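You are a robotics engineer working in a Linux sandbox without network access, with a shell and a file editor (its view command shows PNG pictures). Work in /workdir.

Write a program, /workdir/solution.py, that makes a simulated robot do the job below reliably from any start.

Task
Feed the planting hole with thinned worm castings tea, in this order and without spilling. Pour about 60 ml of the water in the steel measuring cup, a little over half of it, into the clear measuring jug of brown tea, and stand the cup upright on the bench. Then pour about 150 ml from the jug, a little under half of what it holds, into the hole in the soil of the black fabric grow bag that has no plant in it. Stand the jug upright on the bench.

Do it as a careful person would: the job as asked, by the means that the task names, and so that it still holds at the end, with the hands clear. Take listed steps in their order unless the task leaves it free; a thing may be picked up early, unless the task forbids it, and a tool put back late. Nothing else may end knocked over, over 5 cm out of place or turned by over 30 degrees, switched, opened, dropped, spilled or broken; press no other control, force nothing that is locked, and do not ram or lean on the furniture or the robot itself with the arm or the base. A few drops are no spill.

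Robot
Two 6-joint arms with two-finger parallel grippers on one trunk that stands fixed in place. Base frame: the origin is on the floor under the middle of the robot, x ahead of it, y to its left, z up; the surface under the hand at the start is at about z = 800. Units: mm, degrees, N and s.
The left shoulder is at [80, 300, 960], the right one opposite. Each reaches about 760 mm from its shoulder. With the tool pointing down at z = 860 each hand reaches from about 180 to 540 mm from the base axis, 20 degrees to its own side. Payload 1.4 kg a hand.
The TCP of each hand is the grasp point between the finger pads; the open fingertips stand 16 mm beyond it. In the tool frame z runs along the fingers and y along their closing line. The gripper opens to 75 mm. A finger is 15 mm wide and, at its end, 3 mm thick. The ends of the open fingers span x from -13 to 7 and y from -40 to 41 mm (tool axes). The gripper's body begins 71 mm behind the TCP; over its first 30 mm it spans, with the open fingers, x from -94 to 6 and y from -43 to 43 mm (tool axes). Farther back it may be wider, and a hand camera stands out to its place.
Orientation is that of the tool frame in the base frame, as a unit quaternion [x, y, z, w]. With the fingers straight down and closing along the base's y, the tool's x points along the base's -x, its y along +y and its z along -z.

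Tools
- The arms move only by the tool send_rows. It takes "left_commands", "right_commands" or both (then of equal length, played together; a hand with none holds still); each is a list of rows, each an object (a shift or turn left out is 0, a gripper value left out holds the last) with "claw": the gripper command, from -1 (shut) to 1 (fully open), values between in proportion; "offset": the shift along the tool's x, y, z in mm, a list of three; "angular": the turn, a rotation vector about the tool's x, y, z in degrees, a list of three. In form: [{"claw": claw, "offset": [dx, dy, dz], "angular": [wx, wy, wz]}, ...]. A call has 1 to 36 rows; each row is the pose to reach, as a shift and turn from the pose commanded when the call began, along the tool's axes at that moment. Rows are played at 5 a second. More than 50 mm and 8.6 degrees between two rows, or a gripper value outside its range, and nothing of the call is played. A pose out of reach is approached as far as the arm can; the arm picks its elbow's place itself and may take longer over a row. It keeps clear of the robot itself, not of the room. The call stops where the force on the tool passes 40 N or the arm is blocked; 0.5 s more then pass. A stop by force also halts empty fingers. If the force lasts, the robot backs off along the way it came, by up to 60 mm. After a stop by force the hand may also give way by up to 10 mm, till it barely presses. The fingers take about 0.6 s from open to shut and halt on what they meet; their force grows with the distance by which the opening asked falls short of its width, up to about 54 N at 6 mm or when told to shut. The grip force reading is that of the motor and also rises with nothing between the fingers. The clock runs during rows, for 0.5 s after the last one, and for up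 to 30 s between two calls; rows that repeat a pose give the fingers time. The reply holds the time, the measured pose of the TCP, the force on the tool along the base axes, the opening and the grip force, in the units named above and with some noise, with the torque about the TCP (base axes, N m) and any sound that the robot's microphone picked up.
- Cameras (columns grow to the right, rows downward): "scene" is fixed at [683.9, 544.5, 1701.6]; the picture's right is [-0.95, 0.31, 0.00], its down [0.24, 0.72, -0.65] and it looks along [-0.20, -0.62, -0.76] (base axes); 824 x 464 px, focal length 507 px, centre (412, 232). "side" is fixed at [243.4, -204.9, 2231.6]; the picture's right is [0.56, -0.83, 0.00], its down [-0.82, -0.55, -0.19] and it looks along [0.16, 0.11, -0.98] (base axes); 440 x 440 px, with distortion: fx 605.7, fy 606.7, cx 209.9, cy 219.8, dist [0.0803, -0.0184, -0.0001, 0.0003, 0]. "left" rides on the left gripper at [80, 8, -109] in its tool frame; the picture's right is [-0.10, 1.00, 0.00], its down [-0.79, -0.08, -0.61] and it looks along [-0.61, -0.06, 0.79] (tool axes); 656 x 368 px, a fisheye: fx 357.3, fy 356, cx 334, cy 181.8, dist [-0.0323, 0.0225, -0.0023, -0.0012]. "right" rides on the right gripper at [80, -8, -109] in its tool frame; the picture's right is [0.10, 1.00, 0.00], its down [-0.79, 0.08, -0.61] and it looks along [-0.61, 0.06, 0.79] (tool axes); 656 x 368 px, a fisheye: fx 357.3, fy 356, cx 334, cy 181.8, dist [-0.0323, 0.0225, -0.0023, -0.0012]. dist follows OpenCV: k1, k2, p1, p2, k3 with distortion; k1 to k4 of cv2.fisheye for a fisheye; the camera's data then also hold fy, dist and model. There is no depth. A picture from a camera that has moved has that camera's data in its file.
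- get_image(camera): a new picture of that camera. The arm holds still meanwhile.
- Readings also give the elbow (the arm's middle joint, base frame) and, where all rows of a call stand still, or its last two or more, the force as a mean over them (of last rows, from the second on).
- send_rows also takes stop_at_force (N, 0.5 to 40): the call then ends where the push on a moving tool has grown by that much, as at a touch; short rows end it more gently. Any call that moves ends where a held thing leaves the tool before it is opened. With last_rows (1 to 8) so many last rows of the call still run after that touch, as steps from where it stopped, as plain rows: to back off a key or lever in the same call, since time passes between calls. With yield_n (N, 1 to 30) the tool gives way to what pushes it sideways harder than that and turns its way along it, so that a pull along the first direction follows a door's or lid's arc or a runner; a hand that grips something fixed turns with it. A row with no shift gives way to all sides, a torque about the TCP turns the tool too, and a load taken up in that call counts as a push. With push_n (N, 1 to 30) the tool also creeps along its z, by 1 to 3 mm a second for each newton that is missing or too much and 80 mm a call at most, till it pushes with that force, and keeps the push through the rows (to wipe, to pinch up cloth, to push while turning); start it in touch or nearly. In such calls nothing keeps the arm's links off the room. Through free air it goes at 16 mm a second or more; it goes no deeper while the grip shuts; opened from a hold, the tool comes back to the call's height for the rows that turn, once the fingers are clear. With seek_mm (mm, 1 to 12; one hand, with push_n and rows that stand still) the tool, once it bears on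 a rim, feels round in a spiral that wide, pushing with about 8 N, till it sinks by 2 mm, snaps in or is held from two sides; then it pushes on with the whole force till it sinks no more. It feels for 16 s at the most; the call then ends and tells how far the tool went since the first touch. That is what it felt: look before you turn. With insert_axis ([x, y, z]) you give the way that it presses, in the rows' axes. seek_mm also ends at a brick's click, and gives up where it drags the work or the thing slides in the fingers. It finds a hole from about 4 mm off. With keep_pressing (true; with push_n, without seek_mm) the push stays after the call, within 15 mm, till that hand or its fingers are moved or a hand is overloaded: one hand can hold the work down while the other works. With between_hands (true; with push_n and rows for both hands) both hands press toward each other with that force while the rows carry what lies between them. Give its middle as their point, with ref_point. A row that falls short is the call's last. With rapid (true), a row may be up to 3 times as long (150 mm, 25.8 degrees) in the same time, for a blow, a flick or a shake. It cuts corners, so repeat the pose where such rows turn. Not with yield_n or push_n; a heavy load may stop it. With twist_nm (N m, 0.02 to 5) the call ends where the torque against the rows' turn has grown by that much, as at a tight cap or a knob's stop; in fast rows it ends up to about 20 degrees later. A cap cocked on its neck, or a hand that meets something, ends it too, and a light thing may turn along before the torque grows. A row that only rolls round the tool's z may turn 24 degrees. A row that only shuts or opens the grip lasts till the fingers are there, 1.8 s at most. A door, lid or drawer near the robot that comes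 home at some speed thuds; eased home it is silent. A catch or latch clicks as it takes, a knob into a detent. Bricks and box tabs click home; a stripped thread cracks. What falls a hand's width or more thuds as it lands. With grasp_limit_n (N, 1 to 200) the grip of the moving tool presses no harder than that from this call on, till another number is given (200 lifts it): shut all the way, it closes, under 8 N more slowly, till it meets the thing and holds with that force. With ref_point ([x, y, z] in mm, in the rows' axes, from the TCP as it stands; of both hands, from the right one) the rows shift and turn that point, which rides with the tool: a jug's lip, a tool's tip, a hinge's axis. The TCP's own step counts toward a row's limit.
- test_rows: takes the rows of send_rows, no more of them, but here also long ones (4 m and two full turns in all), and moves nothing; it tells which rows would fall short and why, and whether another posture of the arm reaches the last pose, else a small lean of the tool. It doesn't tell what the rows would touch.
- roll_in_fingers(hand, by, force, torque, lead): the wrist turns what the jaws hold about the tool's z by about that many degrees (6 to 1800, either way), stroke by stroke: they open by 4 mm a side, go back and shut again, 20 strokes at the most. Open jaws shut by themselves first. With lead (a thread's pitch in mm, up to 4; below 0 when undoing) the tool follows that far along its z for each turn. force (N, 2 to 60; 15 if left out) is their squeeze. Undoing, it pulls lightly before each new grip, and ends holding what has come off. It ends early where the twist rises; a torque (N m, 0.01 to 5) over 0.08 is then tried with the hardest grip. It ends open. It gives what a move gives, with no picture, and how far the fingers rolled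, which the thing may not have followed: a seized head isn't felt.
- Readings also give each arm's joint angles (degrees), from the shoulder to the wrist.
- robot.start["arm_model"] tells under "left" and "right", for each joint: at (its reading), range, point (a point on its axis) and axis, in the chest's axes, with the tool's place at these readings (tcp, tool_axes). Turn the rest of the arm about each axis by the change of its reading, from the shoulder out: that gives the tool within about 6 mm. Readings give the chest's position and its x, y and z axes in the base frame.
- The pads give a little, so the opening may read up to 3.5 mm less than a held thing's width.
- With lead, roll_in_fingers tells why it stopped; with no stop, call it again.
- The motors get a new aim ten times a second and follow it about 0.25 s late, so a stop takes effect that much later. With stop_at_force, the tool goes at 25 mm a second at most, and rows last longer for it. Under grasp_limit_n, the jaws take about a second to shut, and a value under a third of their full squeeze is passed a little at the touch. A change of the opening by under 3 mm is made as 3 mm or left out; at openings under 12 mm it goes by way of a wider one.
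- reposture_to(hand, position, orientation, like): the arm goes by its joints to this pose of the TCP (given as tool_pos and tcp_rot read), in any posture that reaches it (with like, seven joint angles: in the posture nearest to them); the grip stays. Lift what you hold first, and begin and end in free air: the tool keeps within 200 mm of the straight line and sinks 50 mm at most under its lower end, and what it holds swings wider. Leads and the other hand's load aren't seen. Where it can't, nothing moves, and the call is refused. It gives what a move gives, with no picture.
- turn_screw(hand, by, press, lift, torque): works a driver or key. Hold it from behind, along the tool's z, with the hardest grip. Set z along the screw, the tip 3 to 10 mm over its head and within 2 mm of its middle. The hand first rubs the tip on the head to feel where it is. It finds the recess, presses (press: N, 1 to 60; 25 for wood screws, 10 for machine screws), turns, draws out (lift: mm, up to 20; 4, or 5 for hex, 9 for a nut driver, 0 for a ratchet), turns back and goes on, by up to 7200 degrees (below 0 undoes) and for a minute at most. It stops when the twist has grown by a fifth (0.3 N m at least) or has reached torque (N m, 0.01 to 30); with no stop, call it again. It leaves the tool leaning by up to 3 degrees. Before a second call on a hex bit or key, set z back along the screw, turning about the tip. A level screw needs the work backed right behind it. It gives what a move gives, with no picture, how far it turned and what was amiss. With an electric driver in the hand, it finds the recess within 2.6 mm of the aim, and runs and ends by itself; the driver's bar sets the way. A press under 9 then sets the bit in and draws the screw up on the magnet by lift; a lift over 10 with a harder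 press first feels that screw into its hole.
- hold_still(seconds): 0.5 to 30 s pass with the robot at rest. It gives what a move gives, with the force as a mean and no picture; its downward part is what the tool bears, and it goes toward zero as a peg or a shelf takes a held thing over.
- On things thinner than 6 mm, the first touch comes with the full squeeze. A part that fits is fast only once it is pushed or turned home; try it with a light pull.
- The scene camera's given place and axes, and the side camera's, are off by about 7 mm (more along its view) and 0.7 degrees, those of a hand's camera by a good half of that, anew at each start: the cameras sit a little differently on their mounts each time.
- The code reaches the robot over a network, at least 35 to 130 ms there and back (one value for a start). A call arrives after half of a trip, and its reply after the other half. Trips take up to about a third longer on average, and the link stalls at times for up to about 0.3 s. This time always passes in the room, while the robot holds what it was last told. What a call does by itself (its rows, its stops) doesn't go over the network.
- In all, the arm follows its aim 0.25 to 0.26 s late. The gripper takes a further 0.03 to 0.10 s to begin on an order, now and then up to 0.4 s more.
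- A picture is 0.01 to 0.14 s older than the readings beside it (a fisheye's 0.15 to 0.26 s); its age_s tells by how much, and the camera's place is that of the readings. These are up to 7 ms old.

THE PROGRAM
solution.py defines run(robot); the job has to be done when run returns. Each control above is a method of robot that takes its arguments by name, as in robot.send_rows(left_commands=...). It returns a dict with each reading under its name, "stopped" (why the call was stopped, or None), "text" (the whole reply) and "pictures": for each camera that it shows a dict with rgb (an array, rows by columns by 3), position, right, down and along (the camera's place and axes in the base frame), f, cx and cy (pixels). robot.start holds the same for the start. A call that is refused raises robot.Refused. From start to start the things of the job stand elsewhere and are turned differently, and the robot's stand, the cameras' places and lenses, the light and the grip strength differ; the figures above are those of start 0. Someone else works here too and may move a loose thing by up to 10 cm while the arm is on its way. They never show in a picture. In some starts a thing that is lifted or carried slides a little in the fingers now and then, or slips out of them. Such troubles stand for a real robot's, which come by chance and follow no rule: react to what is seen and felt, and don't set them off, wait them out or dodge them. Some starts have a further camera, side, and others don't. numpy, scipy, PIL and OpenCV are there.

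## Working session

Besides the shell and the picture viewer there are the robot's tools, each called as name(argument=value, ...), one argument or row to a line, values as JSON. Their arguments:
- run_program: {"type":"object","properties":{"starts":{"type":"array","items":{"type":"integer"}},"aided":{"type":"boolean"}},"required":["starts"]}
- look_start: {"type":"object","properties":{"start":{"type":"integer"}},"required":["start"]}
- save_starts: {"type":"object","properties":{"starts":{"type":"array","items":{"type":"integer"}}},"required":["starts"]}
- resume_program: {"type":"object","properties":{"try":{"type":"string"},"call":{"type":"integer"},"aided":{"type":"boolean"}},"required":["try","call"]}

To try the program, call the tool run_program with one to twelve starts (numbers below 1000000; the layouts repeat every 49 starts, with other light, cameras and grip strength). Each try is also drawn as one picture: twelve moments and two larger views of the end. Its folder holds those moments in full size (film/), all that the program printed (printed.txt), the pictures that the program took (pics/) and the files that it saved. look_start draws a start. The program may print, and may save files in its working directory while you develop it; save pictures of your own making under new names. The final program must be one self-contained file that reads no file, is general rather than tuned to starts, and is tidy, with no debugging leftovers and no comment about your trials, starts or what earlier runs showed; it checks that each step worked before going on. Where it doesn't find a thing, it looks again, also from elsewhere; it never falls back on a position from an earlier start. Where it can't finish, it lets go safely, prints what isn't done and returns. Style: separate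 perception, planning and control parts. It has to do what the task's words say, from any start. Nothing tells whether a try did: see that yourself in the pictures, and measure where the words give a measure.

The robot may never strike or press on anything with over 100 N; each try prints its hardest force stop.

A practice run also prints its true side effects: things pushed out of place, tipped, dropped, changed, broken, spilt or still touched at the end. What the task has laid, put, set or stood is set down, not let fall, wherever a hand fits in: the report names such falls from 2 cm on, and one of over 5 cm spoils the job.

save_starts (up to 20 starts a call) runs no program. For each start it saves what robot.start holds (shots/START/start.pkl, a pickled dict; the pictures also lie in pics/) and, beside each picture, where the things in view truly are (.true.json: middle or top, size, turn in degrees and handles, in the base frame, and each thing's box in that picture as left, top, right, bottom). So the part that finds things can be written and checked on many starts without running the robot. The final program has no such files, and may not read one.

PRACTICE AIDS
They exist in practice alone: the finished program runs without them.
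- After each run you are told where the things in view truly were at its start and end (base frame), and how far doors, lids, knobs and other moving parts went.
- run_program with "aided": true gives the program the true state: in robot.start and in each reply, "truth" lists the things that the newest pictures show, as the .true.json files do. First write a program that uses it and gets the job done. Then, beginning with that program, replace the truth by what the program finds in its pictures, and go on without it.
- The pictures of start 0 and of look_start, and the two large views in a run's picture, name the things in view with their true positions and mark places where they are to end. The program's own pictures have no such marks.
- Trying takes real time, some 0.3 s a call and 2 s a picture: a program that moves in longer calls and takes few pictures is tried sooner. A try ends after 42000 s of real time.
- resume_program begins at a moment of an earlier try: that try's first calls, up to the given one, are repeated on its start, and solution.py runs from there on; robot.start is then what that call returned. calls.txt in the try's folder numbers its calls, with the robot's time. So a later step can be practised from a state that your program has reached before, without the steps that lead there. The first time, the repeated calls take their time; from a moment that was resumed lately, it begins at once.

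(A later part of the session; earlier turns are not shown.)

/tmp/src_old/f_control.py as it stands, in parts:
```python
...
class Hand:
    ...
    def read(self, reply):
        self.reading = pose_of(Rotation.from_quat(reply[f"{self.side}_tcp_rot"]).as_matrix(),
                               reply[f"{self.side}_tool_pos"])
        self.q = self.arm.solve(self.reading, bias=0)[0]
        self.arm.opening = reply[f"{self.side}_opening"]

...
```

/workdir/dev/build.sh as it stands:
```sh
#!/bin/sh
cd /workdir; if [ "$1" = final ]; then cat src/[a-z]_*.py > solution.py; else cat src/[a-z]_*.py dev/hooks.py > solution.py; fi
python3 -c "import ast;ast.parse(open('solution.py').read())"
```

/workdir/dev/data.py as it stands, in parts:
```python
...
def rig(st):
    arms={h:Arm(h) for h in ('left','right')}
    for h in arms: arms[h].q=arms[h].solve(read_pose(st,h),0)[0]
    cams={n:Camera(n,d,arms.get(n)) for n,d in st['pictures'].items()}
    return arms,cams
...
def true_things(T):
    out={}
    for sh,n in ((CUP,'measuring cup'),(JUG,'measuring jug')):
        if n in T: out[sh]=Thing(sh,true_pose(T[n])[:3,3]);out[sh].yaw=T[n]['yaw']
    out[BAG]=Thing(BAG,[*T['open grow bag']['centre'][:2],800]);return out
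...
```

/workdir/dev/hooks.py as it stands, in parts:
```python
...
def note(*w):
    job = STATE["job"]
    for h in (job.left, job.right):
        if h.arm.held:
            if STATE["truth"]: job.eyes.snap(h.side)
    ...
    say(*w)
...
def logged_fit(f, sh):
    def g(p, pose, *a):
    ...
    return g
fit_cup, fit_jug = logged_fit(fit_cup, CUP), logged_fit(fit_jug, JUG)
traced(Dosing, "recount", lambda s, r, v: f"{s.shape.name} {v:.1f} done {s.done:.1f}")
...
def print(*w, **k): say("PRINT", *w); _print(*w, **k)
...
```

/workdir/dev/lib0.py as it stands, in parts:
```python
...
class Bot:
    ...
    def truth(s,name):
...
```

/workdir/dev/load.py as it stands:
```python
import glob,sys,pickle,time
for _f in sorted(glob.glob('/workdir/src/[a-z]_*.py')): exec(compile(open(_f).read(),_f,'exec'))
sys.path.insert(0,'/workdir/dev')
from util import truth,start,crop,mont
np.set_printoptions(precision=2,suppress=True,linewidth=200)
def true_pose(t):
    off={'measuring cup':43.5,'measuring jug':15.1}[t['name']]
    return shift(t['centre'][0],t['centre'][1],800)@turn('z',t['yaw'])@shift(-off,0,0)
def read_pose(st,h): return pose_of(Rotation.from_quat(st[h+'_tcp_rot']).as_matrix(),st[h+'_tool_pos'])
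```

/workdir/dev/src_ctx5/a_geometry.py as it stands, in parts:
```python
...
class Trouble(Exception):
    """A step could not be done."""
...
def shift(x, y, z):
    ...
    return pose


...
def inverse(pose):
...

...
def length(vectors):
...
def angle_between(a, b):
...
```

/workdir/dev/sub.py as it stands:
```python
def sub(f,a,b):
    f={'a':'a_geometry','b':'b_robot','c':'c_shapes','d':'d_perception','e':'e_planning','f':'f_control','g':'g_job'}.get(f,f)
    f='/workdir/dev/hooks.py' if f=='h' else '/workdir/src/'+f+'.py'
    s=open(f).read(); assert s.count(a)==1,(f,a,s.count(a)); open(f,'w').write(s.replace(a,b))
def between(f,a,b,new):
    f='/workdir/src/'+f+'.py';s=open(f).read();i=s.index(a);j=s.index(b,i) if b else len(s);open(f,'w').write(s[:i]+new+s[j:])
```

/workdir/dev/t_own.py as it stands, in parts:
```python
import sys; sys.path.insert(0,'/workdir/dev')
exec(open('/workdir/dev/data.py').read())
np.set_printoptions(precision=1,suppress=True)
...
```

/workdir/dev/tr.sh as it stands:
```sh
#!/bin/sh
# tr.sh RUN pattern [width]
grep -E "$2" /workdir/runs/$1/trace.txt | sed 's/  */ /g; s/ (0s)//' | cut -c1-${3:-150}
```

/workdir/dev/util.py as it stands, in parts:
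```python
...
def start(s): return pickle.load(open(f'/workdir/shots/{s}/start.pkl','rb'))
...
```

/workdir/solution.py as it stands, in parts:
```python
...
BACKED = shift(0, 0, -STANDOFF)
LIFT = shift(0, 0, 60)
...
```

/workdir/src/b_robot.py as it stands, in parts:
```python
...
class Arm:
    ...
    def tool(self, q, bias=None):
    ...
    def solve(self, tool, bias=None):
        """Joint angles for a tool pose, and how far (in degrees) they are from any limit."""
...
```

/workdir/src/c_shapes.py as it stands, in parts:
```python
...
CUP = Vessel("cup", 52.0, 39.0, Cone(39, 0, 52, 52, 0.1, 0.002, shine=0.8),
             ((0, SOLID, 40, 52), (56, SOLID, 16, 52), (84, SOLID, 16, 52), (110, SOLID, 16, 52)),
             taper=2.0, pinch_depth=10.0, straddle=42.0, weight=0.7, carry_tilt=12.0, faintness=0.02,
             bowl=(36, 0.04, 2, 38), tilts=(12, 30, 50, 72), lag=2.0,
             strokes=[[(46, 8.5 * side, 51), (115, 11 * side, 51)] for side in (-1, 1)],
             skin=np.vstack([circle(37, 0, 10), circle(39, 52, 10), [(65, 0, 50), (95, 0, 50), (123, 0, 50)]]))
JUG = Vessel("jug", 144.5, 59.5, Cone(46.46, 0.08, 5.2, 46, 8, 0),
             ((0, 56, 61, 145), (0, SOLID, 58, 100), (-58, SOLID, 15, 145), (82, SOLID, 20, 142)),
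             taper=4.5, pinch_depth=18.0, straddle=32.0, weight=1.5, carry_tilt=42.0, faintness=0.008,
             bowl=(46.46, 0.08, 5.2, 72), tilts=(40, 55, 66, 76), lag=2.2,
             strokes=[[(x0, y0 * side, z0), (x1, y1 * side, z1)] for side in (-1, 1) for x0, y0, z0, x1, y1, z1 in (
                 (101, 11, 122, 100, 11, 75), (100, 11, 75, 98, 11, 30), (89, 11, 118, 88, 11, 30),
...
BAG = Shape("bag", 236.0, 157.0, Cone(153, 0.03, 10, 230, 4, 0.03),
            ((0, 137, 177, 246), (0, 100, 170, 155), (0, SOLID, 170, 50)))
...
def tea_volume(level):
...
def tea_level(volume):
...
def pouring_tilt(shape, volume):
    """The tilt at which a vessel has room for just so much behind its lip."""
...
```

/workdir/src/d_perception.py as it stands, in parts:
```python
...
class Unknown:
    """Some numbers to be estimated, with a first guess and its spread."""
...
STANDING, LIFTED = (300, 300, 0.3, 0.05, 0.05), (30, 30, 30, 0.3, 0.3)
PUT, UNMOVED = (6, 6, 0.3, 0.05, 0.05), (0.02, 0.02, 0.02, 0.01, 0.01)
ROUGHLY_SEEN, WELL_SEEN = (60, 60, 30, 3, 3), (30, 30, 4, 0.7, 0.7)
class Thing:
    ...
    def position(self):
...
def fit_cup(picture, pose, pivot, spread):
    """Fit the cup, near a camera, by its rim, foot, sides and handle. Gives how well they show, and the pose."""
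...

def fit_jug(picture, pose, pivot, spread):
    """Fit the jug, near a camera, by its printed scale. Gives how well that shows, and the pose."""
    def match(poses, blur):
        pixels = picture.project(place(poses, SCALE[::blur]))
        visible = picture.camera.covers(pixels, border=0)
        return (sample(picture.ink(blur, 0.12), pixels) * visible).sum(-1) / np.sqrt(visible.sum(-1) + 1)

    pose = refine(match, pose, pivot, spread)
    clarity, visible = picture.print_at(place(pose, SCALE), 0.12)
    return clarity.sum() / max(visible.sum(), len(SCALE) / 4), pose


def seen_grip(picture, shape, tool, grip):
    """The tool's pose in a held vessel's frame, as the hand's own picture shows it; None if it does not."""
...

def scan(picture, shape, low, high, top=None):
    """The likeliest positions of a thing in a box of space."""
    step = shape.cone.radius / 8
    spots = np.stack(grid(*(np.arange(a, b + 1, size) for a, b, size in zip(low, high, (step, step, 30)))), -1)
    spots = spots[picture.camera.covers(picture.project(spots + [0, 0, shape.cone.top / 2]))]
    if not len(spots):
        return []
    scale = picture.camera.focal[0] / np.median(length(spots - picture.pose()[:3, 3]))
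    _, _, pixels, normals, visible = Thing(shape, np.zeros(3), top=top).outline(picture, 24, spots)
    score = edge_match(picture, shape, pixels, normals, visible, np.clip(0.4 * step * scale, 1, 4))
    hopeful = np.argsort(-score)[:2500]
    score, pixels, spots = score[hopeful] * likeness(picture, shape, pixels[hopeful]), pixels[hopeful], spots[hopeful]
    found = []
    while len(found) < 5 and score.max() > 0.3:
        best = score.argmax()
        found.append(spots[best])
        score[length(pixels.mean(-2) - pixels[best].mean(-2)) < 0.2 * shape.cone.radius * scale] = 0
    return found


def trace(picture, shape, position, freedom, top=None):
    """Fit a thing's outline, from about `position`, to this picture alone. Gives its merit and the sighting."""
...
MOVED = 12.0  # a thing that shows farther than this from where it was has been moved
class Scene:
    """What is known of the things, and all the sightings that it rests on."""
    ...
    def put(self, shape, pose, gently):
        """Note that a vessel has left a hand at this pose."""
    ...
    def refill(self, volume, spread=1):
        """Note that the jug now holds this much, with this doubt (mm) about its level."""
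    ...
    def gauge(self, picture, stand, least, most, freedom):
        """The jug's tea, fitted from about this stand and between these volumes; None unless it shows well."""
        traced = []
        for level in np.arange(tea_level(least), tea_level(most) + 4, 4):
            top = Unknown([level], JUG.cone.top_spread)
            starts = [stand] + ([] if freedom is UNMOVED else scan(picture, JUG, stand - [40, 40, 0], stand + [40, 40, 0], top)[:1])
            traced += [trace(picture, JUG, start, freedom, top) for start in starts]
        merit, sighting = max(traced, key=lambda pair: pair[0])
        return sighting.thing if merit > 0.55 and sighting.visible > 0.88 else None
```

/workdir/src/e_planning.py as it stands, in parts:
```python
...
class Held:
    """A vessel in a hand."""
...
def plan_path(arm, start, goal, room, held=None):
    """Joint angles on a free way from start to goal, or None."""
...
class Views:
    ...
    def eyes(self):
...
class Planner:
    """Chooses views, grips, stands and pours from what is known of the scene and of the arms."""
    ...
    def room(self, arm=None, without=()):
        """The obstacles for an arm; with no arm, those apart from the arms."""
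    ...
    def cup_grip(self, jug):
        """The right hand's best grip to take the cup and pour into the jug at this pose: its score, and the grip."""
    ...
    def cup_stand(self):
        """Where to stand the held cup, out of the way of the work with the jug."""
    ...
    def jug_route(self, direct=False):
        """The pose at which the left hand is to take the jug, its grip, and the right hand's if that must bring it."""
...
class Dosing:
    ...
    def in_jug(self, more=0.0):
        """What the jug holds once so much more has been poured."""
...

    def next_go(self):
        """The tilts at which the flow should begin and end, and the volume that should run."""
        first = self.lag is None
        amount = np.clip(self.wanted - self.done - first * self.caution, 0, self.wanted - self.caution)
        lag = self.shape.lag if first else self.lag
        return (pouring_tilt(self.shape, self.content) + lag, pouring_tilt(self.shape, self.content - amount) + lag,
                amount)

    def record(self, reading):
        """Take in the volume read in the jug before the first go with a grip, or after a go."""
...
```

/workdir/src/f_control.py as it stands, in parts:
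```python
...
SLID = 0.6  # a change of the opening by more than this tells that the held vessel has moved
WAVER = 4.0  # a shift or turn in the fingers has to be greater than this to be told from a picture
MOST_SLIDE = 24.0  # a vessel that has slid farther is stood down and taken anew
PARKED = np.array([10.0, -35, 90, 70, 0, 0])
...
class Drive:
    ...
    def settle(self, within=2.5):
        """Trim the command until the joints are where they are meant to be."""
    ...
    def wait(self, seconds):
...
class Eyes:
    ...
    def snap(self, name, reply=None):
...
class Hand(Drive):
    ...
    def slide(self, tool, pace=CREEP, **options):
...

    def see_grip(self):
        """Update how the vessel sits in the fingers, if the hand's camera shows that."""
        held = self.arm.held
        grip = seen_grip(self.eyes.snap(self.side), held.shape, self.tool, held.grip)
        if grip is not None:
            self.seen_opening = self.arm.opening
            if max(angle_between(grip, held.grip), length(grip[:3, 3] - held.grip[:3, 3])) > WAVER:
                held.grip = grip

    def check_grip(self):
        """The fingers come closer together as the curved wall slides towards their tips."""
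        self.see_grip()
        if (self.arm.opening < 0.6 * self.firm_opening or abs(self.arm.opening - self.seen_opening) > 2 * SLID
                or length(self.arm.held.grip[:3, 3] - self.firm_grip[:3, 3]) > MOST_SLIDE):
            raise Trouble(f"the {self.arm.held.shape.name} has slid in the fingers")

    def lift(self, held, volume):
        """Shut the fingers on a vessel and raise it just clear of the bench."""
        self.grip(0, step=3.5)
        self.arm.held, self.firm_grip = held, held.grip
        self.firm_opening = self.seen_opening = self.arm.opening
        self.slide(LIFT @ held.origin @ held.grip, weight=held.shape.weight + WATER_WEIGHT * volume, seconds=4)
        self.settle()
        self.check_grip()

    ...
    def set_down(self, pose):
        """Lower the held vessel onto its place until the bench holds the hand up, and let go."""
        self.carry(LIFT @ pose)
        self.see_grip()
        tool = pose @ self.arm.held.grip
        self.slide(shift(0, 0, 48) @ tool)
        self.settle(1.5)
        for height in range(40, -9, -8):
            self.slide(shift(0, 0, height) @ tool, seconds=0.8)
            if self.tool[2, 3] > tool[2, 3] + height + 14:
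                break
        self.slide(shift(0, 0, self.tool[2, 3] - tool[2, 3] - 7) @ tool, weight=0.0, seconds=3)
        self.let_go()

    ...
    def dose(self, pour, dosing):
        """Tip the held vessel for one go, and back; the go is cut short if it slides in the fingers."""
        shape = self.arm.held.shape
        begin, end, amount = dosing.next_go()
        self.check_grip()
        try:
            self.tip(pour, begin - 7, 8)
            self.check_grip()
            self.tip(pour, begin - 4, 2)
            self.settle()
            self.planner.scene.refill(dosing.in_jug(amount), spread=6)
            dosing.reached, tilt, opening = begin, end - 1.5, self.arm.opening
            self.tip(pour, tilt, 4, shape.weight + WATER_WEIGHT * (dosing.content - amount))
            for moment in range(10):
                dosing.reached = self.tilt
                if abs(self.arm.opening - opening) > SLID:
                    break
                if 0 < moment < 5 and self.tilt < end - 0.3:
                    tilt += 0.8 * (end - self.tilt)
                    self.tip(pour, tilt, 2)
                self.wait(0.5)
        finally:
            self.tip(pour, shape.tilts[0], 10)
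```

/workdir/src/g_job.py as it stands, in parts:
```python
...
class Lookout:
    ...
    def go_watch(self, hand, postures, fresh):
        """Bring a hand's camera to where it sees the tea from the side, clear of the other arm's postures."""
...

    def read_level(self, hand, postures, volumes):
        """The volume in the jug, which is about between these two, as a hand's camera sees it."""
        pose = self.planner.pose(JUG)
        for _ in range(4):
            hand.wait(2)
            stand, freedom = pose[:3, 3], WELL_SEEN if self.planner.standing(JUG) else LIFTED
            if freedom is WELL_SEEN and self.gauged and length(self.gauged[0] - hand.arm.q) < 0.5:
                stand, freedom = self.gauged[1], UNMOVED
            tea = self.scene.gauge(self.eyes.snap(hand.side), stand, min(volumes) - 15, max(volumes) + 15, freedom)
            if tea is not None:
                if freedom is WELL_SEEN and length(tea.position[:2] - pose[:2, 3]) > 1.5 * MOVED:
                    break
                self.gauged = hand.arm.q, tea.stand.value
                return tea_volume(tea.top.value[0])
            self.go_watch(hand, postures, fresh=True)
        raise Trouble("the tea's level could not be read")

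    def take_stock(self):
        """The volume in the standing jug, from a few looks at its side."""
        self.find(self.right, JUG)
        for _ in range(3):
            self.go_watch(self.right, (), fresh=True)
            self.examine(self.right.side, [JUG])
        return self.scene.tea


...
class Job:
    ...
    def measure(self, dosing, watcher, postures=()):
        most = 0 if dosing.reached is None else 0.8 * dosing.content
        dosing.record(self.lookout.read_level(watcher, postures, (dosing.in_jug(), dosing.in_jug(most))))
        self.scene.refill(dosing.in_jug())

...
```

```bash
cd /workdir && cat > /tmp/e2.py <<'E'
import sys; sys.path.insert(0,'dev')
from sub import *
between('d_perception','def fit_jug','def scan(','''def seen_grip(picture, tool, grip):
    """The tool's pose in the held cup's frame, as the hand's own picture shows it; None if it does not."""
    clarity, pose = fit_cup(picture, tool @ inverse(grip), tool, (8, 3, 8, 3, 6, 3, 7))
    return inverse(pose) @ tool if clarity > 0.55 else None


def sunk(picture, seen, expected):
    """How far straight below where it is expected a point is, that a picture shows in line with `seen`."""
    eye = picture.pose()[:3, 3]
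    ray = seen - eye
    return (expected - eye - ray * length((expected - eye)[:2]) / length(ray[:2]))[2]


''')
between('d_perception','        traced = []\n        for level in',None,'''        traced = []
        for level in np.arange(tea_level(least) + 2, tea_level(most), 3):
            top, starts = Unknown([level], JUG.cone.top_spread), [stand]
            if freedom is not UNMOVED:
                starts += scan(picture, JUG, stand - [50, 50, 0], stand + [50, 50, 0], top)[:1]
            traced += [trace(picture, JUG, start, freedom, top) for start in starts]
        good = [(merit, sighting.thing) for merit, sighting in traced
                if merit > 0.55 and sighting.visible > 0.88 and least < tea_volume(sighting.thing.top.value[0]) < most]
        return max(good, key=lambda pair: pair[0], default=(0, None))[1]


''')
sub('e','''    def next_go(self):''','''    def plausible(self):
        """The least and the most that a reading of the jug can give by now."""
        ends = self.in_jug(), self.in_jug(0 if self.reached is None else self.wanted - self.done + self.caution)
        return min(ends) - 25, max(ends) + 25

    def next_go(self):''')
sub('e','''        return (pouring_tilt(self.shape, self.content) + lag, pouring_tilt(self.shape, self.content - amount) + lag,
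                amount)
''','''        begin, end = (min(pouring_tilt(self.shape, self.content - part) + lag, self.shape.tilts[-1] + 4)
                      for part in (0, amount))
        return begin, end, amount
''')
between('f_control','    def see_grip','    def lift','''    def see_grip(self):
        """Update how the cup sits in the fingers, if the hand's camera shows that."""
        held = self.arm.held
        grip = seen_grip(self.eyes.snap(self.side), self.tool, held.grip) if held.shape is CUP else None
        if grip is not None:
            self.seen_opening = self.arm.opening
            if max(angle_between(grip, held.grip), length(grip[:3, 3] - held.grip[:3, 3])) > WAVER:
                held.grip = grip

    def check_grip(self):
        """The fingers come closer together as a curved wall slides towards their tips."""
        self.see_grip()
        held, opening = self.arm.held, self.arm.opening
        unseen = held.shape is CUP and abs(opening - self.seen_opening) > 2 * SLID
        if unseen or opening < 0.6 * self.firm_opening or length((held.grip - self.firm_grip)[:3, 3]) > MOST_SLIDE:
            raise Trouble(f"the {held.shape.name} has slid in the fingers")

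''')
sub('f','''        self.slide(shift(0, 0, 48) @ tool)
        self.settle(1.5)
        for height in range(40, -9, -8):''','''        self.slide(LIFT @ tool)
        self.settle(1.5)
        for height in range(32, -17, -8):''')
sub('f',"refill(dosing.in_jug(amount), spread=6)","refill(dosing.in_jug(amount / 2), spread=6)")
between('g_job','    def read_level','    def take_stock','''    def read_level(self, hand, postures, least, most):
        """The volume in the jug as a hand's camera sees it. That also shows if a held jug has slid down."""
        pose, holder = self.planner.pose(JUG), self.planner.holder(JUG)
        for _ in range(5):
            hand.wait(2)
            stand, freedom = pose[:3, 3], LIFTED if holder else WELL_SEEN
            if not holder and self.gauged and length(self.gauged[0] - hand.arm.q) < 0.5:
                stand, freedom = self.gauged[1], UNMOVED
            picture = self.eyes.snap(hand.side)
            tea = self.scene.gauge(picture, stand, least, most, freedom)
            if tea is not None:
                if holder:
                    slid = sunk(picture, tea.position, pose[:3, 3])
                    holder.held.grip = shift(0, 0, slid * (slid > 1.5 * WAVER)) @ holder.held.grip
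                elif length(tea.position[:2] - pose[:2, 3]) > 1.5 * MOVED:
                    break
                self.gauged = hand.arm.q, tea.stand.value
                return tea_volume(tea.top.value[0])
            self.go_watch(hand, postures, fresh=True)
        raise Trouble("the tea's level could not be read")

''')
sub('g','''        most = 0 if dosing.reached is None else 0.8 * dosing.content
        dosing.record(self.lookout.read_level(watcher, postures, (dosing.in_jug(), dosing.in_jug(most))))
''','''        dosing.record(self.lookout.read_level(watcher, postures, *dosing.plausible()))
''')
sub('h',"fit_cup, fit_jug = logged_fit(fit_cup, CUP), logged_fit(fit_jug, JUG)","""fit_cup = logged_fit(fit_cup, CUP)
_sunk = sunk
def sunk(*a):
    r = _sunk(*a); note("sunk", float(r)); return r""")
E
python3 /tmp/e2.py; cat > dev/t_path.py <<'E'
exec(open('/workdir/dev/data.py').read())
from types import SimpleNamespace as NS
for s in map(int,sys.argv[1:]):
    st=start(s);arms,cams=rig(st);sc=Scene();T=truth(s)
    sc.things=true_things(T)
    bx=sc.things[BAG].position[0];by=sc.things[BAG].position[1]
    sc.bare=lambda p:(p[...,0]>bx-250)&(p[...,0]<bx+170)&(p[...,1]>by-680)
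    sc.sightings=[NS(thing=sc.things[CUP])]
    L,R=arms['left'],arms['right'];P=Planner(sc,L,R)
    for a in (L,R): a.q=PARKED*[-a.sign,1,1,1,1,1]
    out=[]
    def chk(name,a,tool):
        q=a.solve(tool@BACKED)[0];a.opening=32;t=time.time()
        if plan_path(a,q,a.q,P.room(a)) is None: out.append(name+' back')
        if plan_path(a,a.q,q,P.room(a)) is None: out.append(name+' to')
    g=P.cup_grip(P.pose(JUG))[1];c=P.pose(CUP);R.q=R.solve(LIFT@c@g)[0];R.held=Held(CUP,g,c)
    c2=P.cup_stand();R.held=None;sc.put(CUP,c2,True);R.q=PARKED*[-1,1,1,1,1,1]
    chk('cup',R,c2@g)
    j=P.pose(JUG);pose,g,b=P.jug_route()
    if b is not None:
        chk('R take',R,j@b)
        h=Held(JUG,b,j);R.held=h
        if plan_path(R,R.solve(LIFT@j@b)[0],R.solve(LIFT@pose@b)[0],P.room(R),h) is None: out.append('R carry')
        R.held=None
        sc.put(JUG,pose,True);chk('R give',R,pose@b)
    chk('L',L,pose@g)
    if out: print(s,out,flush=True)
E
export OMP_NUM_THREADS=1; (python3 dev/t_path.py $(seq 0 24) > /tmp/p1.txt 2>&1 &  python3 dev/t_path.py $(seq 25 48) > /tmp/p2.txt 2>&1; wait); cat /tmp/p1.txt /tmp/p2.txt | cut -c1-190; grep -h "NO PATH" runs/026*/trace.txt | head
```

```text
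 682.2   NO PATH left [ 10. -35.  90.  70.   0.   0.] [-42.2  43.8  79.1   4.2   1.6  -2.1]
 684.7   NO PATH left [ 10. -35.  90.  70.   0.   0.] [-42.2  43.8  79.1   4.2   1.6  -2.1]
1310.5   NO PATH left [-64.3  44.9  68.8  17.  -38.3 -27.1] [ 10. -35.  90.  70.   0.   0.]
```

```bash
cd /workdir && dev/build.sh && cat dev/levels.py
```

```text
"""Independent check of the amounts: the standing jug's level in all hand pictures, by phase."""
import sys,re; sys.path.insert(0,'/workdir/dev')
exec(open('/workdir/dev/data.py').read())
for run in sys.argv[1:]:
    lines=open(f'/workdir/runs/{run}/trace.txt').read().splitlines()
    times={k:[float(l.split()[0]) for l in lines if 'record' in l and k+' done' in l] for k in ('cup','jug')}
    pos={int(m[1]):np.array([float(m[2]),float(m[3]),BENCH]) for l in lines for m in [re.search(r'pic (\d+) (?:left|right) jug (?:NEW )?\[ *(\S+) +(\S+?) *\]',l)] if m}
    ph=[[],[],[]]
    for p in logged(run):
        if p.index not in pos: continue
        t=float(p.e['tag'][:-1]);k=0 if not times['cup'] or t<times['cup'][0] else 1 if t>times['cup'][-1] and (not times['jug'] or t<times['jug'][0]) else 2 if times['jug'] and t>times['jug'][-1] else None
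        if k is None: continue
        m,s=max((trace(p,JUG,pos[p.index],(30,30,1.5,.3,.3),Unknown([l],8)) for l in range(18,60,5)),key=lambda x:x[0])
        eye=p.pose()[:3,3]-pos[p.index]
        if m>.55 and s.visible>.85: ph[k].append((tea_volume(s.thing.top.value[0]),(length(eye[:2])/length(eye)**2)**2))
    v=[np.average([a for a,_ in x],weights=[w for _,w in x]) if x else np.nan for x in ph]
    print(run,*[f"{a:.0f}±{np.std([b for b,_ in x]) if x else 0:.0f}({len(x)})" for a,x in zip(v,ph)],f"water {v[1]-v[0]:.0f} tea {v[1]-v[2]:.0f} | said",*re.findall(r'(\d+) ml\.',lines[-1]),'| true tilts',*[l.split()[-1] for l in lines if ' pouring ' in l and 'tilt' in l])
```

run_program(
  starts=[1,2,3,8,27,34,16,9,42,40],
  aided=true,
)

```text
start 1: the program ran to its end; ended at 671 s after 339 calls; force stops 0; side effects: none; picture: runs/027_start1/film.png
truly, at the start (base frame, mm): measuring cup middle [322.0, -68.0, 826.0], turned 73.0 degrees; measuring jug middle [517.0, -213.0, 872.0], turned 60.0 degrees; potting bench top [760.0, -40.0, 800.0], turned -90.0 degrees; open grow bag middle [500.0, 221.0, 877.0], turned -90.0 degrees; grow bag rim middle [500.0, 220.0, 993.0]; potting scoop middle [635.0, -520.0, 821.0], turned -28.0 degrees
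truly, at the end (base frame, mm): measuring cup middle [360.0, -82.0, 826.0], turned 73.0 degrees; measuring jug middle [379.0, -322.0, 872.0], turned 55.0 degrees; potting bench top [760.0, -40.0, 800.0], turned -90.0 degrees; open grow bag middle [499.0, 218.0, 877.0], turned -91.0 degrees; grow bag rim middle [499.0, 218.0, 993.0]
Water added: 55 ml. Tea poured: 186 ml.
 179.4 ** MOVED measuring cup [322.0, -68.0, 826.0] 73.0 -> [317.0, -59.0, 826.0] 84.0 tilt 3 tcp [262.9, 336.3, 1193.4] [279.4, -
 358.5 ** MOVED measuring jug [517.0, -213.0, 872.0] 60.0 -> [521.0, -208.0, 874.0] 67.0 tilt 1 tcp [256.6, -31.1, 1061.0] [472.2,
 632.0 ** MOVED measuring jug [379.0, -322.0, 877.0] 72.0 -> [379.0, -322.0, 872.0] 55.0 tilt 0 tcp [406.0, -237.4, 893.4] [199.8,
slides 5

start 2: the program ran to its end; ended at 540 s after 295 calls; force stops 0; side effects: none; picture: runs/027_start2/film.png
truly, at the start (base frame, mm): measuring cup middle [413.0, -133.0, 826.0], turned -25.0 degrees; measuring jug middle [586.0, -215.0, 872.0], turned 96.0 degrees; potting bench top [860.0, -90.0, 800.0], turned -90.0 degrees; open grow bag middle [600.0, 171.0, 877.0], turned -90.0 degrees; grow bag rim middle [600.0, 170.0, 993.0]; potting scoop middle [735.0, -570.0, 821.0], turned -28.0 degrees
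truly, at the end (base frame, mm): measuring cup middle [455.0, -288.0, 826.0], turned -18.0 degrees; measuring jug middle [579.0, -211.0, 872.0], turned 89.0 degrees; potting bench top [860.0, -90.0, 800.0], turned -90.0 degrees; open grow bag middle [600.0, 170.0, 877.0], turned -90.0 degrees; grow bag rim middle [599.0, 170.0, 993.0]
Water added: 60 ml. Tea poured: 141 ml.
 133.9 ** MOVED measuring cup [413.0, -133.0, 826.0] -25.0 -> [419.0, -129.0, 826.0] -19.0 tilt 0 tcp [262.3, 335.8, 1194.0] [384.
 497.7 ** MOVED measuring jug [576.0, -213.0, 878.0] 94.0 -> [579.0, -211.0, 873.0] 89.0 tilt 0 tcp [565.6, -139.2, 904.4] [399.4,
slides 2

start 3: the program ran to its end; ended at 889 s after 473 calls; force stops 0; side effects: none; picture: runs/027_start3/film.png
truly, at the start (base frame, mm): measuring cup middle [370.0, -102.0, 826.0], turned 159.0 degrees; measuring jug middle [575.0, -48.0, 872.0], turned -163.0 degrees; potting bench top [810.0, -40.0, 800.0], turned -90.0 degrees; open grow bag middle [550.0, 221.0, 877.0], turned -90.0 degrees; grow bag rim middle [550.0, 220.0, 993.0]; potting scoop middle [685.0, -520.0, 821.0], turned -28.0 degrees; plant label middle [620.0, -665.0, 801.0], turned -75.0 degrees; mycorrhizae pouch middle [809.0, -122.0, 854.0], turned -121.0 degrees
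truly, at the end (base frame, mm): measuring cup middle [418.0, -200.0, 826.0], turned 123.0 degrees; measuring jug middle [586.0, -102.0, 872.0], turned -133.0 degrees; potting bench top [810.0, -40.0, 800.0], turned -90.0 degrees; open grow bag middle [550.0, 220.0, 877.0], turned -90.0 degrees; grow bag rim middle [549.0, 219.0, 993.0]
Held up: the right arm cannot reach along a straight move.
Water added: 61 ml. Tea poured: 165 ml.
 152.6 ** MOVED measuring cup [370.0, -102.0, 826.0] 159.0 -> [374.0, -105.0, 826.0] 167.0 tilt 1 tcp [261.5, 336.3, 1192.1] [398.
 312.6 ** MOVED measuring cup [372.0, -101.0, 826.0] 165.0 -> [376.0, -105.0, 826.0] 174.0 tilt 1 tcp [261.1, 337.3, 1193.6] [399.
 463.2 ** MOVED measuring cup [405.0, -200.0, 824.0] 138.0 -> [418.0, -200.0, 826.0] 123.0 tilt 0 tcp [261.9, 335.5, 1190.4] [429.
slides 2

start 8: the program ran to its end; ended at 637 s after 333 calls; force stops 0; side effects: measuring jug tipped; spilled 94 ml or g; measuring jug is still touched; measuring cup is still touched; something was spilt; picture: runs/027_start8/film.png
truly, at the start (base frame, mm): measuring cup middle [335.0, -126.0, 826.0], turned -55.0 degrees; measuring jug middle [535.0, -104.0, 872.0], turned -97.0 degrees; potting bench top [760.0, -40.0, 800.0], turned -90.0 degrees; open grow bag middle [500.0, 221.0, 877.0], turned -90.0 degrees; potting scoop middle [635.0, -520.0, 821.0], turned -28.0 degrees; grow bag rim middle [500.0, 220.0, 993.0]; mycorrhizae pouch middle [759.0, -122.0, 854.0], turned -121.0 degrees; plant label middle [570.0, -665.0, 801.0], turned -75.0 degrees; pouch top middle [819.0, -157.0, 927.0]
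truly, at the end (base frame, mm): measuring cup middle [372.0, -82.0, 826.0], turned -54.0 degrees; measuring jug middle [484.0, -276.0, 892.0], turned -158.0 degrees; potting bench top [760.0, -40.0, 800.0], turned -90.0 degrees; open grow bag middle [500.0, 220.0, 877.0], turned -90.0 degrees; potting scoop middle [635.0, -520.0, 821.0], turned -28.0 degrees; mycorrhizae pouch middle [759.0, -122.0, 854.0], turned -121.0 degrees; plant label middle [570.0, -665.0, 801.0], turned -75.0 degrees; pouch top middle [819.0, -157.0, 927.0]
Held up: the left arm cannot reach along a straight move.
Held up: row 1 steps farther than a row can; nothing moved.
Held up: row 1 steps farther than a row can; nothing moved.
Held up: row 1 steps farther than a row can; nothing moved.
Held up: row 1 steps farther than a row can; nothing moved.
Held up: row 1 steps farther than a row can; nothing moved.
Held up: row 1 steps farther than a row can; nothing moved.
Held up: row 1 steps farther than a row can; nothing moved.
Held up: row 1 steps farther than a row can; nothing moved.
Held up: row 1 steps farther than a row can; nothing moved.
Held up: row 1 steps farther than a row can; nothing moved.
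Held up: row 1 steps farther than a row can; nothing moved.
Not done: pouring the tea into the hole and standing the jug.
Held up: row 1 steps farther than a row can; nothing moved.
Water added: 57 ml. Tea poured: 0 ml.
 162.6 ** MOVED measuring cup [335.0, -126.0, 826.0] -55.0 -> [336.0, -131.0, 826.0] -62.0 tilt 2 tcp [262.8, 336.1, 1192.6] [301.
 527.9 !! [('left hand out of reach, approached as far as the arm can', 'row 7 (row 7: the arm would meet the other arm; short by 
 528.9 !! [('left hand out of reach, approached as far as the arm can', 'row 2 (row 2: the arm would meet the other arm; short by 
slides 0

start 27: the program ran to its end; ended at 1064 s after 566 calls; force stops 0; side effects: none; picture: runs/027_start27/film.png
truly, at the start (base frame, mm): measuring cup middle [358.0, -233.0, 826.0], turned 134.0 degrees; measuring jug middle [545.0, -156.0, 872.0], turned -86.0 degrees; potting bench top [810.0, -90.0, 800.0], turned -90.0 degrees; open grow bag middle [550.0, 171.0, 877.0], turned -90.0 degrees; grow bag rim middle [550.0, 170.0, 993.0]; potting scoop middle [685.0, -570.0, 821.0], turned -28.0 degrees; mycorrhizae pouch middle [809.0, -172.0, 854.0], turned -121.0 degrees
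truly, at the end (base frame, mm): measuring cup middle [359.0, -333.0, 826.0], turned 143.0 degrees; measuring jug middle [537.0, -143.0, 872.0], turned -143.0 degrees; potting bench top [810.0, -90.0, 800.0], turned -90.0 degrees; open grow bag middle [555.0, 169.0, 877.0], turned -90.0 degrees; grow bag rim middle [554.0, 170.0, 993.0]; measuring spoon middle [860.0, -44.0, 804.0], turned -25.0 degrees; mycorrhizae pouch middle [809.0, -172.0, 854.0], turned -121.0 degrees
Held up: the tea's level could not be read.
Held up: the cup was not found standing on the bench.
Held up: the cup was not found standing on the bench.
Held up: the cup was not found standing on the bench.
Held up: the cup was not found standing on the bench.
Held up: the cup was not found standing on the bench.
Held up: the right arm was stopped: stopped in row 4 (right hand): the arm was blocked (forearm on something outside); the commanded pose is now the measured one.
Held up: the cup was not found standing on the bench.
Held up: the right arm was stopped: stopped in row 7 (right hand): the arm was blocked; the commanded pose is now the measured one.
Held up: the right arm was stopped: stopped in row 6 (right hand): the arm was blocked; the commanded pose is now the measured one.
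Held up: the right arm was stopped: stopped in row 8 (right hand): the arm was blocked; the commanded pose is now the measured one.
Not done: pouring the tea into the hole and standing the jug.
Water added: 56 ml. Tea poured: 0 ml.
 457.2 !! [('right hand out of reach, approached as far as the arm can', 'row 18 (row 18: the arm would meet the other arm; short 
 463.7 !! [('right hand out of reach, approached as far as the arm can', "row 7 (row 7: the arm can't take that pose from this pos
 496.6 !! [('right hand out of reach, approached as far as the arm can', "row 17 (row 17: the arm can't take that pose from this p
slides 0

start 34: the program ran to its end; ended at 1346 s after 666 calls; force stops 1, the hardest at 66 N; side effects: none; picture: runs/027_start34/film.png
truly, at the start (base frame, mm): measuring cup middle [336.0, -95.0, 826.0], turned -59.0 degrees; measuring jug middle [581.0, -162.0, 872.0], turned -42.0 degrees; potting bench top [810.0, -40.0, 800.0], turned -90.0 degrees; open grow bag middle [550.0, 221.0, 877.0], turned -90.0 degrees; grow bag rim middle [550.0, 220.0, 993.0]; potting scoop middle [685.0, -520.0, 821.0], turned -28.0 degrees; plant label middle [620.0, -665.0, 801.0], turned -75.0 degrees
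truly, at the end (base frame, mm): measuring cup middle [331.0, -43.0, 826.0], turned -123.0 degrees; measuring jug middle [455.0, -140.0, 872.0], turned -84.0 degrees; potting bench top [810.0, -40.0, 800.0], turned -90.0 degrees; open grow bag middle [550.0, 220.0, 877.0], turned -90.0 degrees; mycorrhizae pouch middle [809.0, -122.0, 854.0], turned -121.0 degrees; potting scoop middle [685.0, -520.0, 821.0], turned -28.0 degrees
Held up: the cup does not show where it was.
Held up: the tea's level could not be read.
Held up: the tea's level could not be read.
Held up: the jug does not show where it was.
Held up: the right arm was stopped: stopped in row 15 (right hand): the force on the tool passed its limit at 66 N (the readings are from after the stop); the commanded pose is now the measured one.
Held up: the tea's level could not be read.
Water added: 65 ml. Tea poured: 139 ml.
 698.1 !! [('right hand out of reach, approached as far as the arm can', 'row 12 (row 12: the arm would meet the other arm; short 
 711.1 !! [('right hand out of reach, approached as far as the arm can', "row 8 (row 8: the arm can't take that pose from this pos
 737.9 !! [('right hand out of reach, approached as far as the arm can', 'row 11 (row 11: joint 6 at its end (1 is at the shoulder
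slides 0

start 16: the program ran to its end; ended at 1284 s after 647 calls; force stops 0; side effects: none; picture: runs/027_start16/film.png
truly, at the start (base frame, mm): measuring cup middle [434.0, -155.0, 826.0], turned -171.0 degrees; measuring jug middle [655.0, -125.0, 872.0], turned 81.0 degrees; potting bench top [860.0, -40.0, 800.0], turned -90.0 degrees; open grow bag middle [600.0, 221.0, 877.0], turned -90.0 degrees; grow bag rim middle [600.0, 220.0, 993.0]; potting scoop middle [735.0, -520.0, 821.0], turned -28.0 degrees
truly, at the end (base frame, mm): measuring cup middle [459.0, -251.0, 826.0], turned -84.0 degrees; measuring jug middle [594.0, -136.0, 872.0], turned 93.0 degrees; potting bench top [860.0, -40.0, 800.0], turned -90.0 degrees; open grow bag middle [600.0, 220.0, 877.0], turned -90.0 degrees; grow bag rim middle [599.0, 220.0, 993.0]
Held up: the cup has slid in the fingers.
Held up: the cup has slid in the fingers.
Held up: the cup does not show where it was.
Held up: the right arm cannot reach along a straight move.
Held up: the cup does not show where it was.
Held up: the cup has slid in the fingers.
Water added: 56 ml. Tea poured: 148 ml.
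 139.2 ** MOVED measuring cup [434.0, -155.0, 826.0] -171.0 -> [443.0, -156.0, 826.0] -164.0 tilt 0 tcp [262.5, 336.2, 1192.8] [48
 200.9 ** MOVED measuring cup [430.0, -167.0, 822.0] -154.0 -> [439.0, -168.0, 826.0] -147.0 tilt 0 tcp [261.7, 335.4, 1193.1] [44
 256.7 ** MOVED measuring cup [439.0, -168.0, 826.0] -147.0 -> [452.0, -169.0, 826.0] -136.0 tilt 0 tcp [261.4, 335.9, 1192.8] [46
slides 1

start 9: the program ran to its end; ended at 1788 s after 901 calls; force stops 0; side effects: none; picture: runs/027_start9/film.png
truly, at the start (base frame, mm): measuring cup middle [468.0, -73.0, 826.0], turned 107.0 degrees; measuring jug middle [610.0, -65.0, 872.0], turned -90.0 degrees; potting bench top [810.0, 10.0, 800.0], turned -90.0 degrees; open grow bag middle [550.0, 270.0, 877.0], turned -90.0 degrees; grow bag rim middle [550.0, 270.0, 993.0]; dry leaf middle [776.0, 389.0, 802.0], turned -48.0 degrees; plant label middle [620.0, -615.0, 801.0], turned -75.0 degrees
truly, at the end (base frame, mm): measuring cup middle [395.0, -208.0, 826.0], turned 108.0 degrees; measuring jug middle [610.0, -39.0, 872.0], turned -116.0 degrees; potting bench top [810.0, 10.0, 800.0], turned -90.0 degrees; open grow bag middle [550.0, 270.0, 877.0], turned -90.0 degrees; grow bag rim middle [550.0, 270.0, 993.0]
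Held up: the cup does not show where it was.
Held up: the tea's level could not be read.
Held up: the tea's level could not be read.
Held up: the right arm was stopped: stopped in row 1 (left hand): the held thing left the tool; the commanded pose is now the measured one.
Held up: the jug is not in the fingers.
Held up: the tea's level could not be read.
Held up: the tea's level could not be read.
Held up: the tea's level could not be read.
Held up: the tea's level could not be read.
Held up: the tea's level could not be read.
Not done: pouring the tea into the hole and standing the jug.
Water added: 60 ml. Tea poured: 0 ml.
 340.2 ** MOVED measuring cup [389.0, -210.0, 840.0] 116.0 -> [395.0, -208.0, 826.0] 108.0 tilt 0 tcp [262.6, 335.4, 1194.8] [370.
 846.8 !! [('stopped', 'stopped in row 1 (left hand): the held thing left the tool; the commanded pose is now the measured one')]
slides 1

start 42: the program ran to its end; ended at 1297 s after 659 calls; force stops 0; side effects: none; picture: runs/027_start42/film.png
truly, at the start (base frame, mm): measuring cup middle [445.0, -227.0, 826.0], turned -134.0 degrees; measuring jug middle [660.0, -127.0, 872.0], turned -81.0 degrees; potting bench top [860.0, -40.0, 800.0], turned -90.0 degrees; open grow bag middle [600.0, 221.0, 877.0], turned -90.0 degrees; grow bag rim middle [600.0, 220.0, 993.0]; potting scoop middle [735.0, -520.0, 821.0], turned -28.0 degrees
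truly, at the end (base frame, mm): measuring cup middle [426.0, -347.0, 826.0], turned -128.0 degrees; measuring jug middle [608.0, -90.0, 872.0], turned -117.0 degrees; potting bench top [860.0, -40.0, 800.0], turned -90.0 degrees; open grow bag middle [600.0, 219.0, 877.0], turned -90.0 degrees; grow bag rim middle [599.0, 219.0, 993.0]
Held up: the tea's level could not be read.
Held up: the jug has slid in the fingers.
Held up: the tea's level could not be read.
Water added: 58 ml. Tea poured: 150 ml.
 154.0 ** MOVED measuring cup [445.0, -227.0, 826.0] -134.0 -> [448.0, -219.0, 826.0] -146.0 tilt 0 tcp [261.7, 335.5, 1194.5] [48
 533.8 ** MOVED measuring jug [615.0, -108.0, 877.0] -120.0 -> [616.0, -113.0, 872.0] -100.0 tilt 0 tcp [569.0, -185.1, 901.0] [26
slides 1

start 40: the program ran to its end; ended at 1502 s after 622 calls; force stops 0; side effects: measuring jug tipped; spilled 226 ml or g; measuring jug was dropped, not set down; something was spilt; picture: runs/027_start40/film.png
truly, at the start (base frame, mm): measuring cup middle [328.0, -192.0, 826.0], turned 76.0 degrees; measuring jug middle [532.0, -205.0, 872.0], turned 18.0 degrees; potting bench top [760.0, -140.0, 800.0], turned -90.0 degrees; open grow bag middle [500.0, 121.0, 877.0], turned -90.0 degrees; grow bag rim middle [500.0, 120.0, 993.0]; dry leaf middle [726.0, 239.0, 802.0], turned -48.0 degrees
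truly, at the end (base frame, mm): measuring cup middle [416.0, -390.0, 826.0], turned 50.0 degrees; measuring jug middle [258.0, 30.0, 857.0], turned -41.0 degrees; potting bench top [760.0, -140.0, 800.0], turned -90.0 degrees; open grow bag middle [499.0, 115.0, 877.0], turned -92.0 degrees; grow bag rim middle [499.0, 115.0, 993.0]
Held up: the left arm was stopped: stopped in row 17 (left hand): the held thing left the tool; the commanded pose is now the measured one.
Held up: the jug was not found standing on the bench.
Held up: the jug was not found standing on the bench.
Held up: the jug was not found standing on the bench.
Held up: the jug was not found standing on the bench.
Held up: the jug was not found standing on the bench.
Held up: the jug was not found standing on the bench.
Held up: the jug was not found standing on the bench.
Held up: the jug was not found standing on the bench.
Not done: pouring the tea into the hole and standing the jug.
Water added: 57 ml. Tea poured: 0 ml.
 142.8 ** MOVED measuring cup [328.0, -192.0, 826.0] 76.0 -> [326.0, -189.0, 826.0] 86.0 tilt 2 tcp [262.8, 336.9, 1193.4] [300.7,
 357.4 ** MOVED measuring jug [532.0, -205.0, 872.0] 18.0 -> [544.0, -209.0, 875.0] 6.0 tilt 2 tcp [221.1, -107.6, 1085.8] [499.0,
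 514.3 !! [('stopped', 'stopped in row 17 (left hand): the held thing left the tool; the commanded pose is now the measured one')]
slides 7
```

```bash
cd /workdir; for r in 27 34 9 42; do echo $r; dev/tr.sh 027_start$r "gauge|lifted|take left|!!|sunk" 210 | awk '$1>340' | head -9; done
```

```text
27
 348.4 lifted pic 44 open 9.3 ERR top [ 8.2 7.8 -2.8] rot [-2.1 3.5 0.2] tilt 4
 452.7 lifted pic 55 open 9.6 ERR top [ -7.7 4.2 -16.4] rot [1.8 3.4 4.8] tilt 4
 452.7 take left jug grip az 0 lean 74 q [-52.8 63.6 49.7 -2.6 -20.9 -4.4] (2s)
 457.2 !! [('right hand out of reach, approached as far as the arm can', 'row 18 (row 18: the arm would meet the other arm; short by 8.0 mm and 2.0 degrees)')]
 461.1 gauge pic 56 BAD merit 0.00 vis 0.00 size 55 340.9 ml [0. 0. 0.]
 463.7 !! [('right hand out of reach, approached as far as the arm can', "row 7 (row 7: the arm can't take that pose from this posture; short by 9.0 mm and 3.0 degrees)")]
 472.6 gauge pic 57 BAD merit 0.05 vis 0.52 size 42 332.8 ml [-2.6 -1.7 -4.8]
 479.1 gauge pic 58 BAD merit 0.00 vis 0.55 size 38 237.3 ml [-14. -28.8 34.7]
 485.9 gauge pic 59 BAD merit 0.47 vis 0.69 size 55 361.6 ml [ 2.3 11.4 -19. ]
34
 341.1 gauge pic 42 ok merit 0.80 vis 1.00 size 35 353.1 ml [-0. -0. 0.]
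 447.3 lifted pic 53 open 9.6 ERR top [-2.7 -0.7 -8.5] rot [-0.3 0. 3.2] tilt 0
 545.6 lifted pic 62 open 9.6 ERR top [-5.3 -3.1 -4.3] rot [-0.4 -0.2 -0.3] tilt 0
 545.6 take left jug grip az 0 lean 74 q [-63. 59.1 54. 3.4 -53.7 -21.5] (2s)
 552.1 gauge pic 63 BAD merit 0.28 vis 0.61 size 33 245.7 ml [5.3 3.5 0.1]
 557.4 gauge pic 64 BAD merit 0.21 vis 0.61 size 33 261.2 ml [ 6.9 13.1 -9.3]
 562.6 gauge pic 65 BAD merit 0.16 vis 0.61 size 33 261.9 ml [ 6.6 12.2 -8.5]
 567.9 gauge pic 66 BAD merit 0.41 vis 0.67 size 36 327.6 ml [ 2.7 -13.2 0.5]
 574.0 gauge pic 67 BAD merit 0.30 vis 0.60 size 39 346.9 ml [ 0.8 0.4 -6.6]
9
 414.3 lifted pic 52 open 9.7 ERR top [-4. 6.6 -3.9] rot [-0.9 1.4 4.1] tilt 2
 525.1 lifted pic 61 open 9.7 ERR top [-7.7 7.6 2.4] rot [ 0.3 -0.2 1.4] tilt 0
 525.1 take left jug grip az 0 lean 74 q [-43.7 65.1 45.8 3.2 -37.6 -16.7] (2s)
 539.1 gauge pic 62 BAD merit 0.50 vis 0.44 size 39 329.1 ml [-10.1 -2.9 3.4]
 547.6 gauge pic 63 BAD merit 0.49 vis 0.48 size 38 328.1 ml [-10.9 -5.5 0.6]
 553.0 gauge pic 64 BAD merit 0.49 vis 0.48 size 38 328.5 ml [-10.7 -5.4 0.4]
 558.3 gauge pic 65 BAD merit 0.49 vis 0.48 size 38 328.1 ml [-10.8 -5.5 0.6]
 563.7 gauge pic 66 BAD merit 0.49 vis 0.48 size 38 327.2 ml [-11. -5.6 0.7]
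 679.2 lifted pic 77 open 9.7 ERR top [-5.6 10.7 -3. ] rot [ 0.3 -0.1 3.2] tilt 1
42
 362.0 lifted pic 45 open 9.6 ERR top [ 1.7 -9.2 -4.6] rot [-0.9 -0.3 2.1] tilt 1
 467.5 lifted pic 54 open 9.4 ERR top [-1.8 -8.6 -4.5] rot [ 0.2 -0. 0.1] tilt 0
 467.5 take left jug grip az 0 lean 74 q [-46.5 64. 47.7 -7.6 -19.9 -7.4] (2s)
 475.2 gauge pic 55 BAD merit 0.73 vis 0.81 size 49 340.5 ml [ 0.2 -1.5 -2. ]
 482.7 gauge pic 56 BAD merit 0.78 vis 0.61 size 39 358.8 ml [ -0.6 6.8 -12. ]
 489.9 gauge pic 57 BAD merit 0.78 vis 0.74 size 42 329.8 ml [ 0.1 -2.5 -1.9]
 496.1 gauge pic 58 BAD merit 0.90 vis 0.77 size 48 333.9 ml [-1.3 0.2 -0.3]
 501.7 gauge pic 59 BAD merit 0.90 vis 0.77 size 48 334.1 ml [-1.3 0.3 -0.4]
 606.8 lifted pic 70 open 9.6 ERR top [ 4.6 -11. -4.5] rot [-0.6 1.9 2.6] tilt 2
```

```bash
cd /workdir && for d in runs/019_* runs/02[0-7]_*; do echo "$(stat -c '%y' $d/printed.txt | cut -c6-19) $d $(tail -1 $d/calls.txt | cut -c1-40) first: $(ls -tr --time-style=+%H:%M -l $d/pics 2>/dev/null| sed -n '2p;$p' | awk '{printf $6" "}')"; done | sort; ls runs/027_start2
```

```text
01-03 11:24:08 runs/019_start100 355 735.3 s send_rows first: 
01-03 11:31:54 runs/019_start12 616 1633.4 s send_rows first: 
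01-03 11:35:54 runs/019_start8 790 1709.9 s send_rows first: 
01-03 11:38:25 runs/019_start111 361 721.5 s send_rows first: 
01-03 11:39:36 runs/019_start34 358 797.4 s send_rows first: 
01-03 11:40:43 runs/019_start3 390 816.3 s send_rows first: 
01-03 11:43:08 runs/019_start1 346 725.6 s send_rows first: 
01-03 11:44:38 runs/019_start27 354 752.1 s send_rows first: 
01-03 11:47:56 runs/019_start133 372 755.7 s send_rows first: 
01-03 12:03:04 runs/019_start122 492 948.8 s send_rows first: 
01-03 12:12:47 runs/020_start1 88 219.2 s hold_still first: 
01-03 13:14:15 runs/021_start12 268 573.1 s hold_still first: 
01-03 13:44:29 runs/022_start12 274 579.4 s hold_still first: 
01-03 15:43:16 runs/023_start12 263 561.3 s hold_still first: 
01-03 18:49:34 runs/024_start12 267 567.8 s hold_still first: 
01-03 21:52:37 runs/025_start12 284 593.8 s hold_still first: 00:00 00:00 
01-03 23:23:54 runs/026_start20 364 671.7 s send_rows first: 00:00 00:00 
01-03 23:26:06 runs/026_start8 742 1476.2 s send_rows first: 00:00 00:00 
01-03 23:36:21 runs/026_start3 642 1364.5 s send_rows first: 00:00 00:00 
01-03 23:38:13 runs/026_start34 747 1660.3 s send_rows first: 00:00 00:00 
01-03 23:40:44 runs/026_start27 781 1676.4 s send_rows first: 00:00 00:00 
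01-03 23:42:40 runs/026_start12 322 626.8 s send_rows first: 00:00 00:00 
01-03 23:58:45 runs/026_start2 760 1528.8 s send_rows first: 00:00 00:00 
01-04 00:07:12 runs/026_start1 870 1819.5 s send_rows first: 00:00 00:00 
01-04 02:11:38 runs/027_start27 566 1063.8 s send_rows first: 00:00 00:00 
01-04 02:42:58 runs/027_start9 901 1788.1 s send_rows first: 00:00 00:00 
01-04 03:00:27 runs/027_start2 295 540.1 s send_rows first: 00:00 00:00 
01-04 03:03:10 runs/027_start1 339 671.1 s send_rows first: 00:00 00:00 
01-04 03:06:05 runs/027_start8 321 637.3 s send_rows first: 00:00 00:00 
01-04 03:11:08 runs/027_start34 666 1346.0 s send_rows first: 00:00 00:00 
01-04 03:20:26 runs/027_start16 647 1284.5 s send_rows first: 00:00 00:00 
01-04 03:21:13 runs/027_start3 473 889.3 s send_rows first: 00:00 00:00 
01-04 03:33:26 runs/027_start42 659 1296.6 s send_rows first: 00:00 00:00 
01-04 07:52:15 runs/027_start40 622 1502.4 s send_rows first: 00:00 00:00 
calls.txt
film
film.png
log.pkl
pics
printed.txt
solution.py
trace.txt
```

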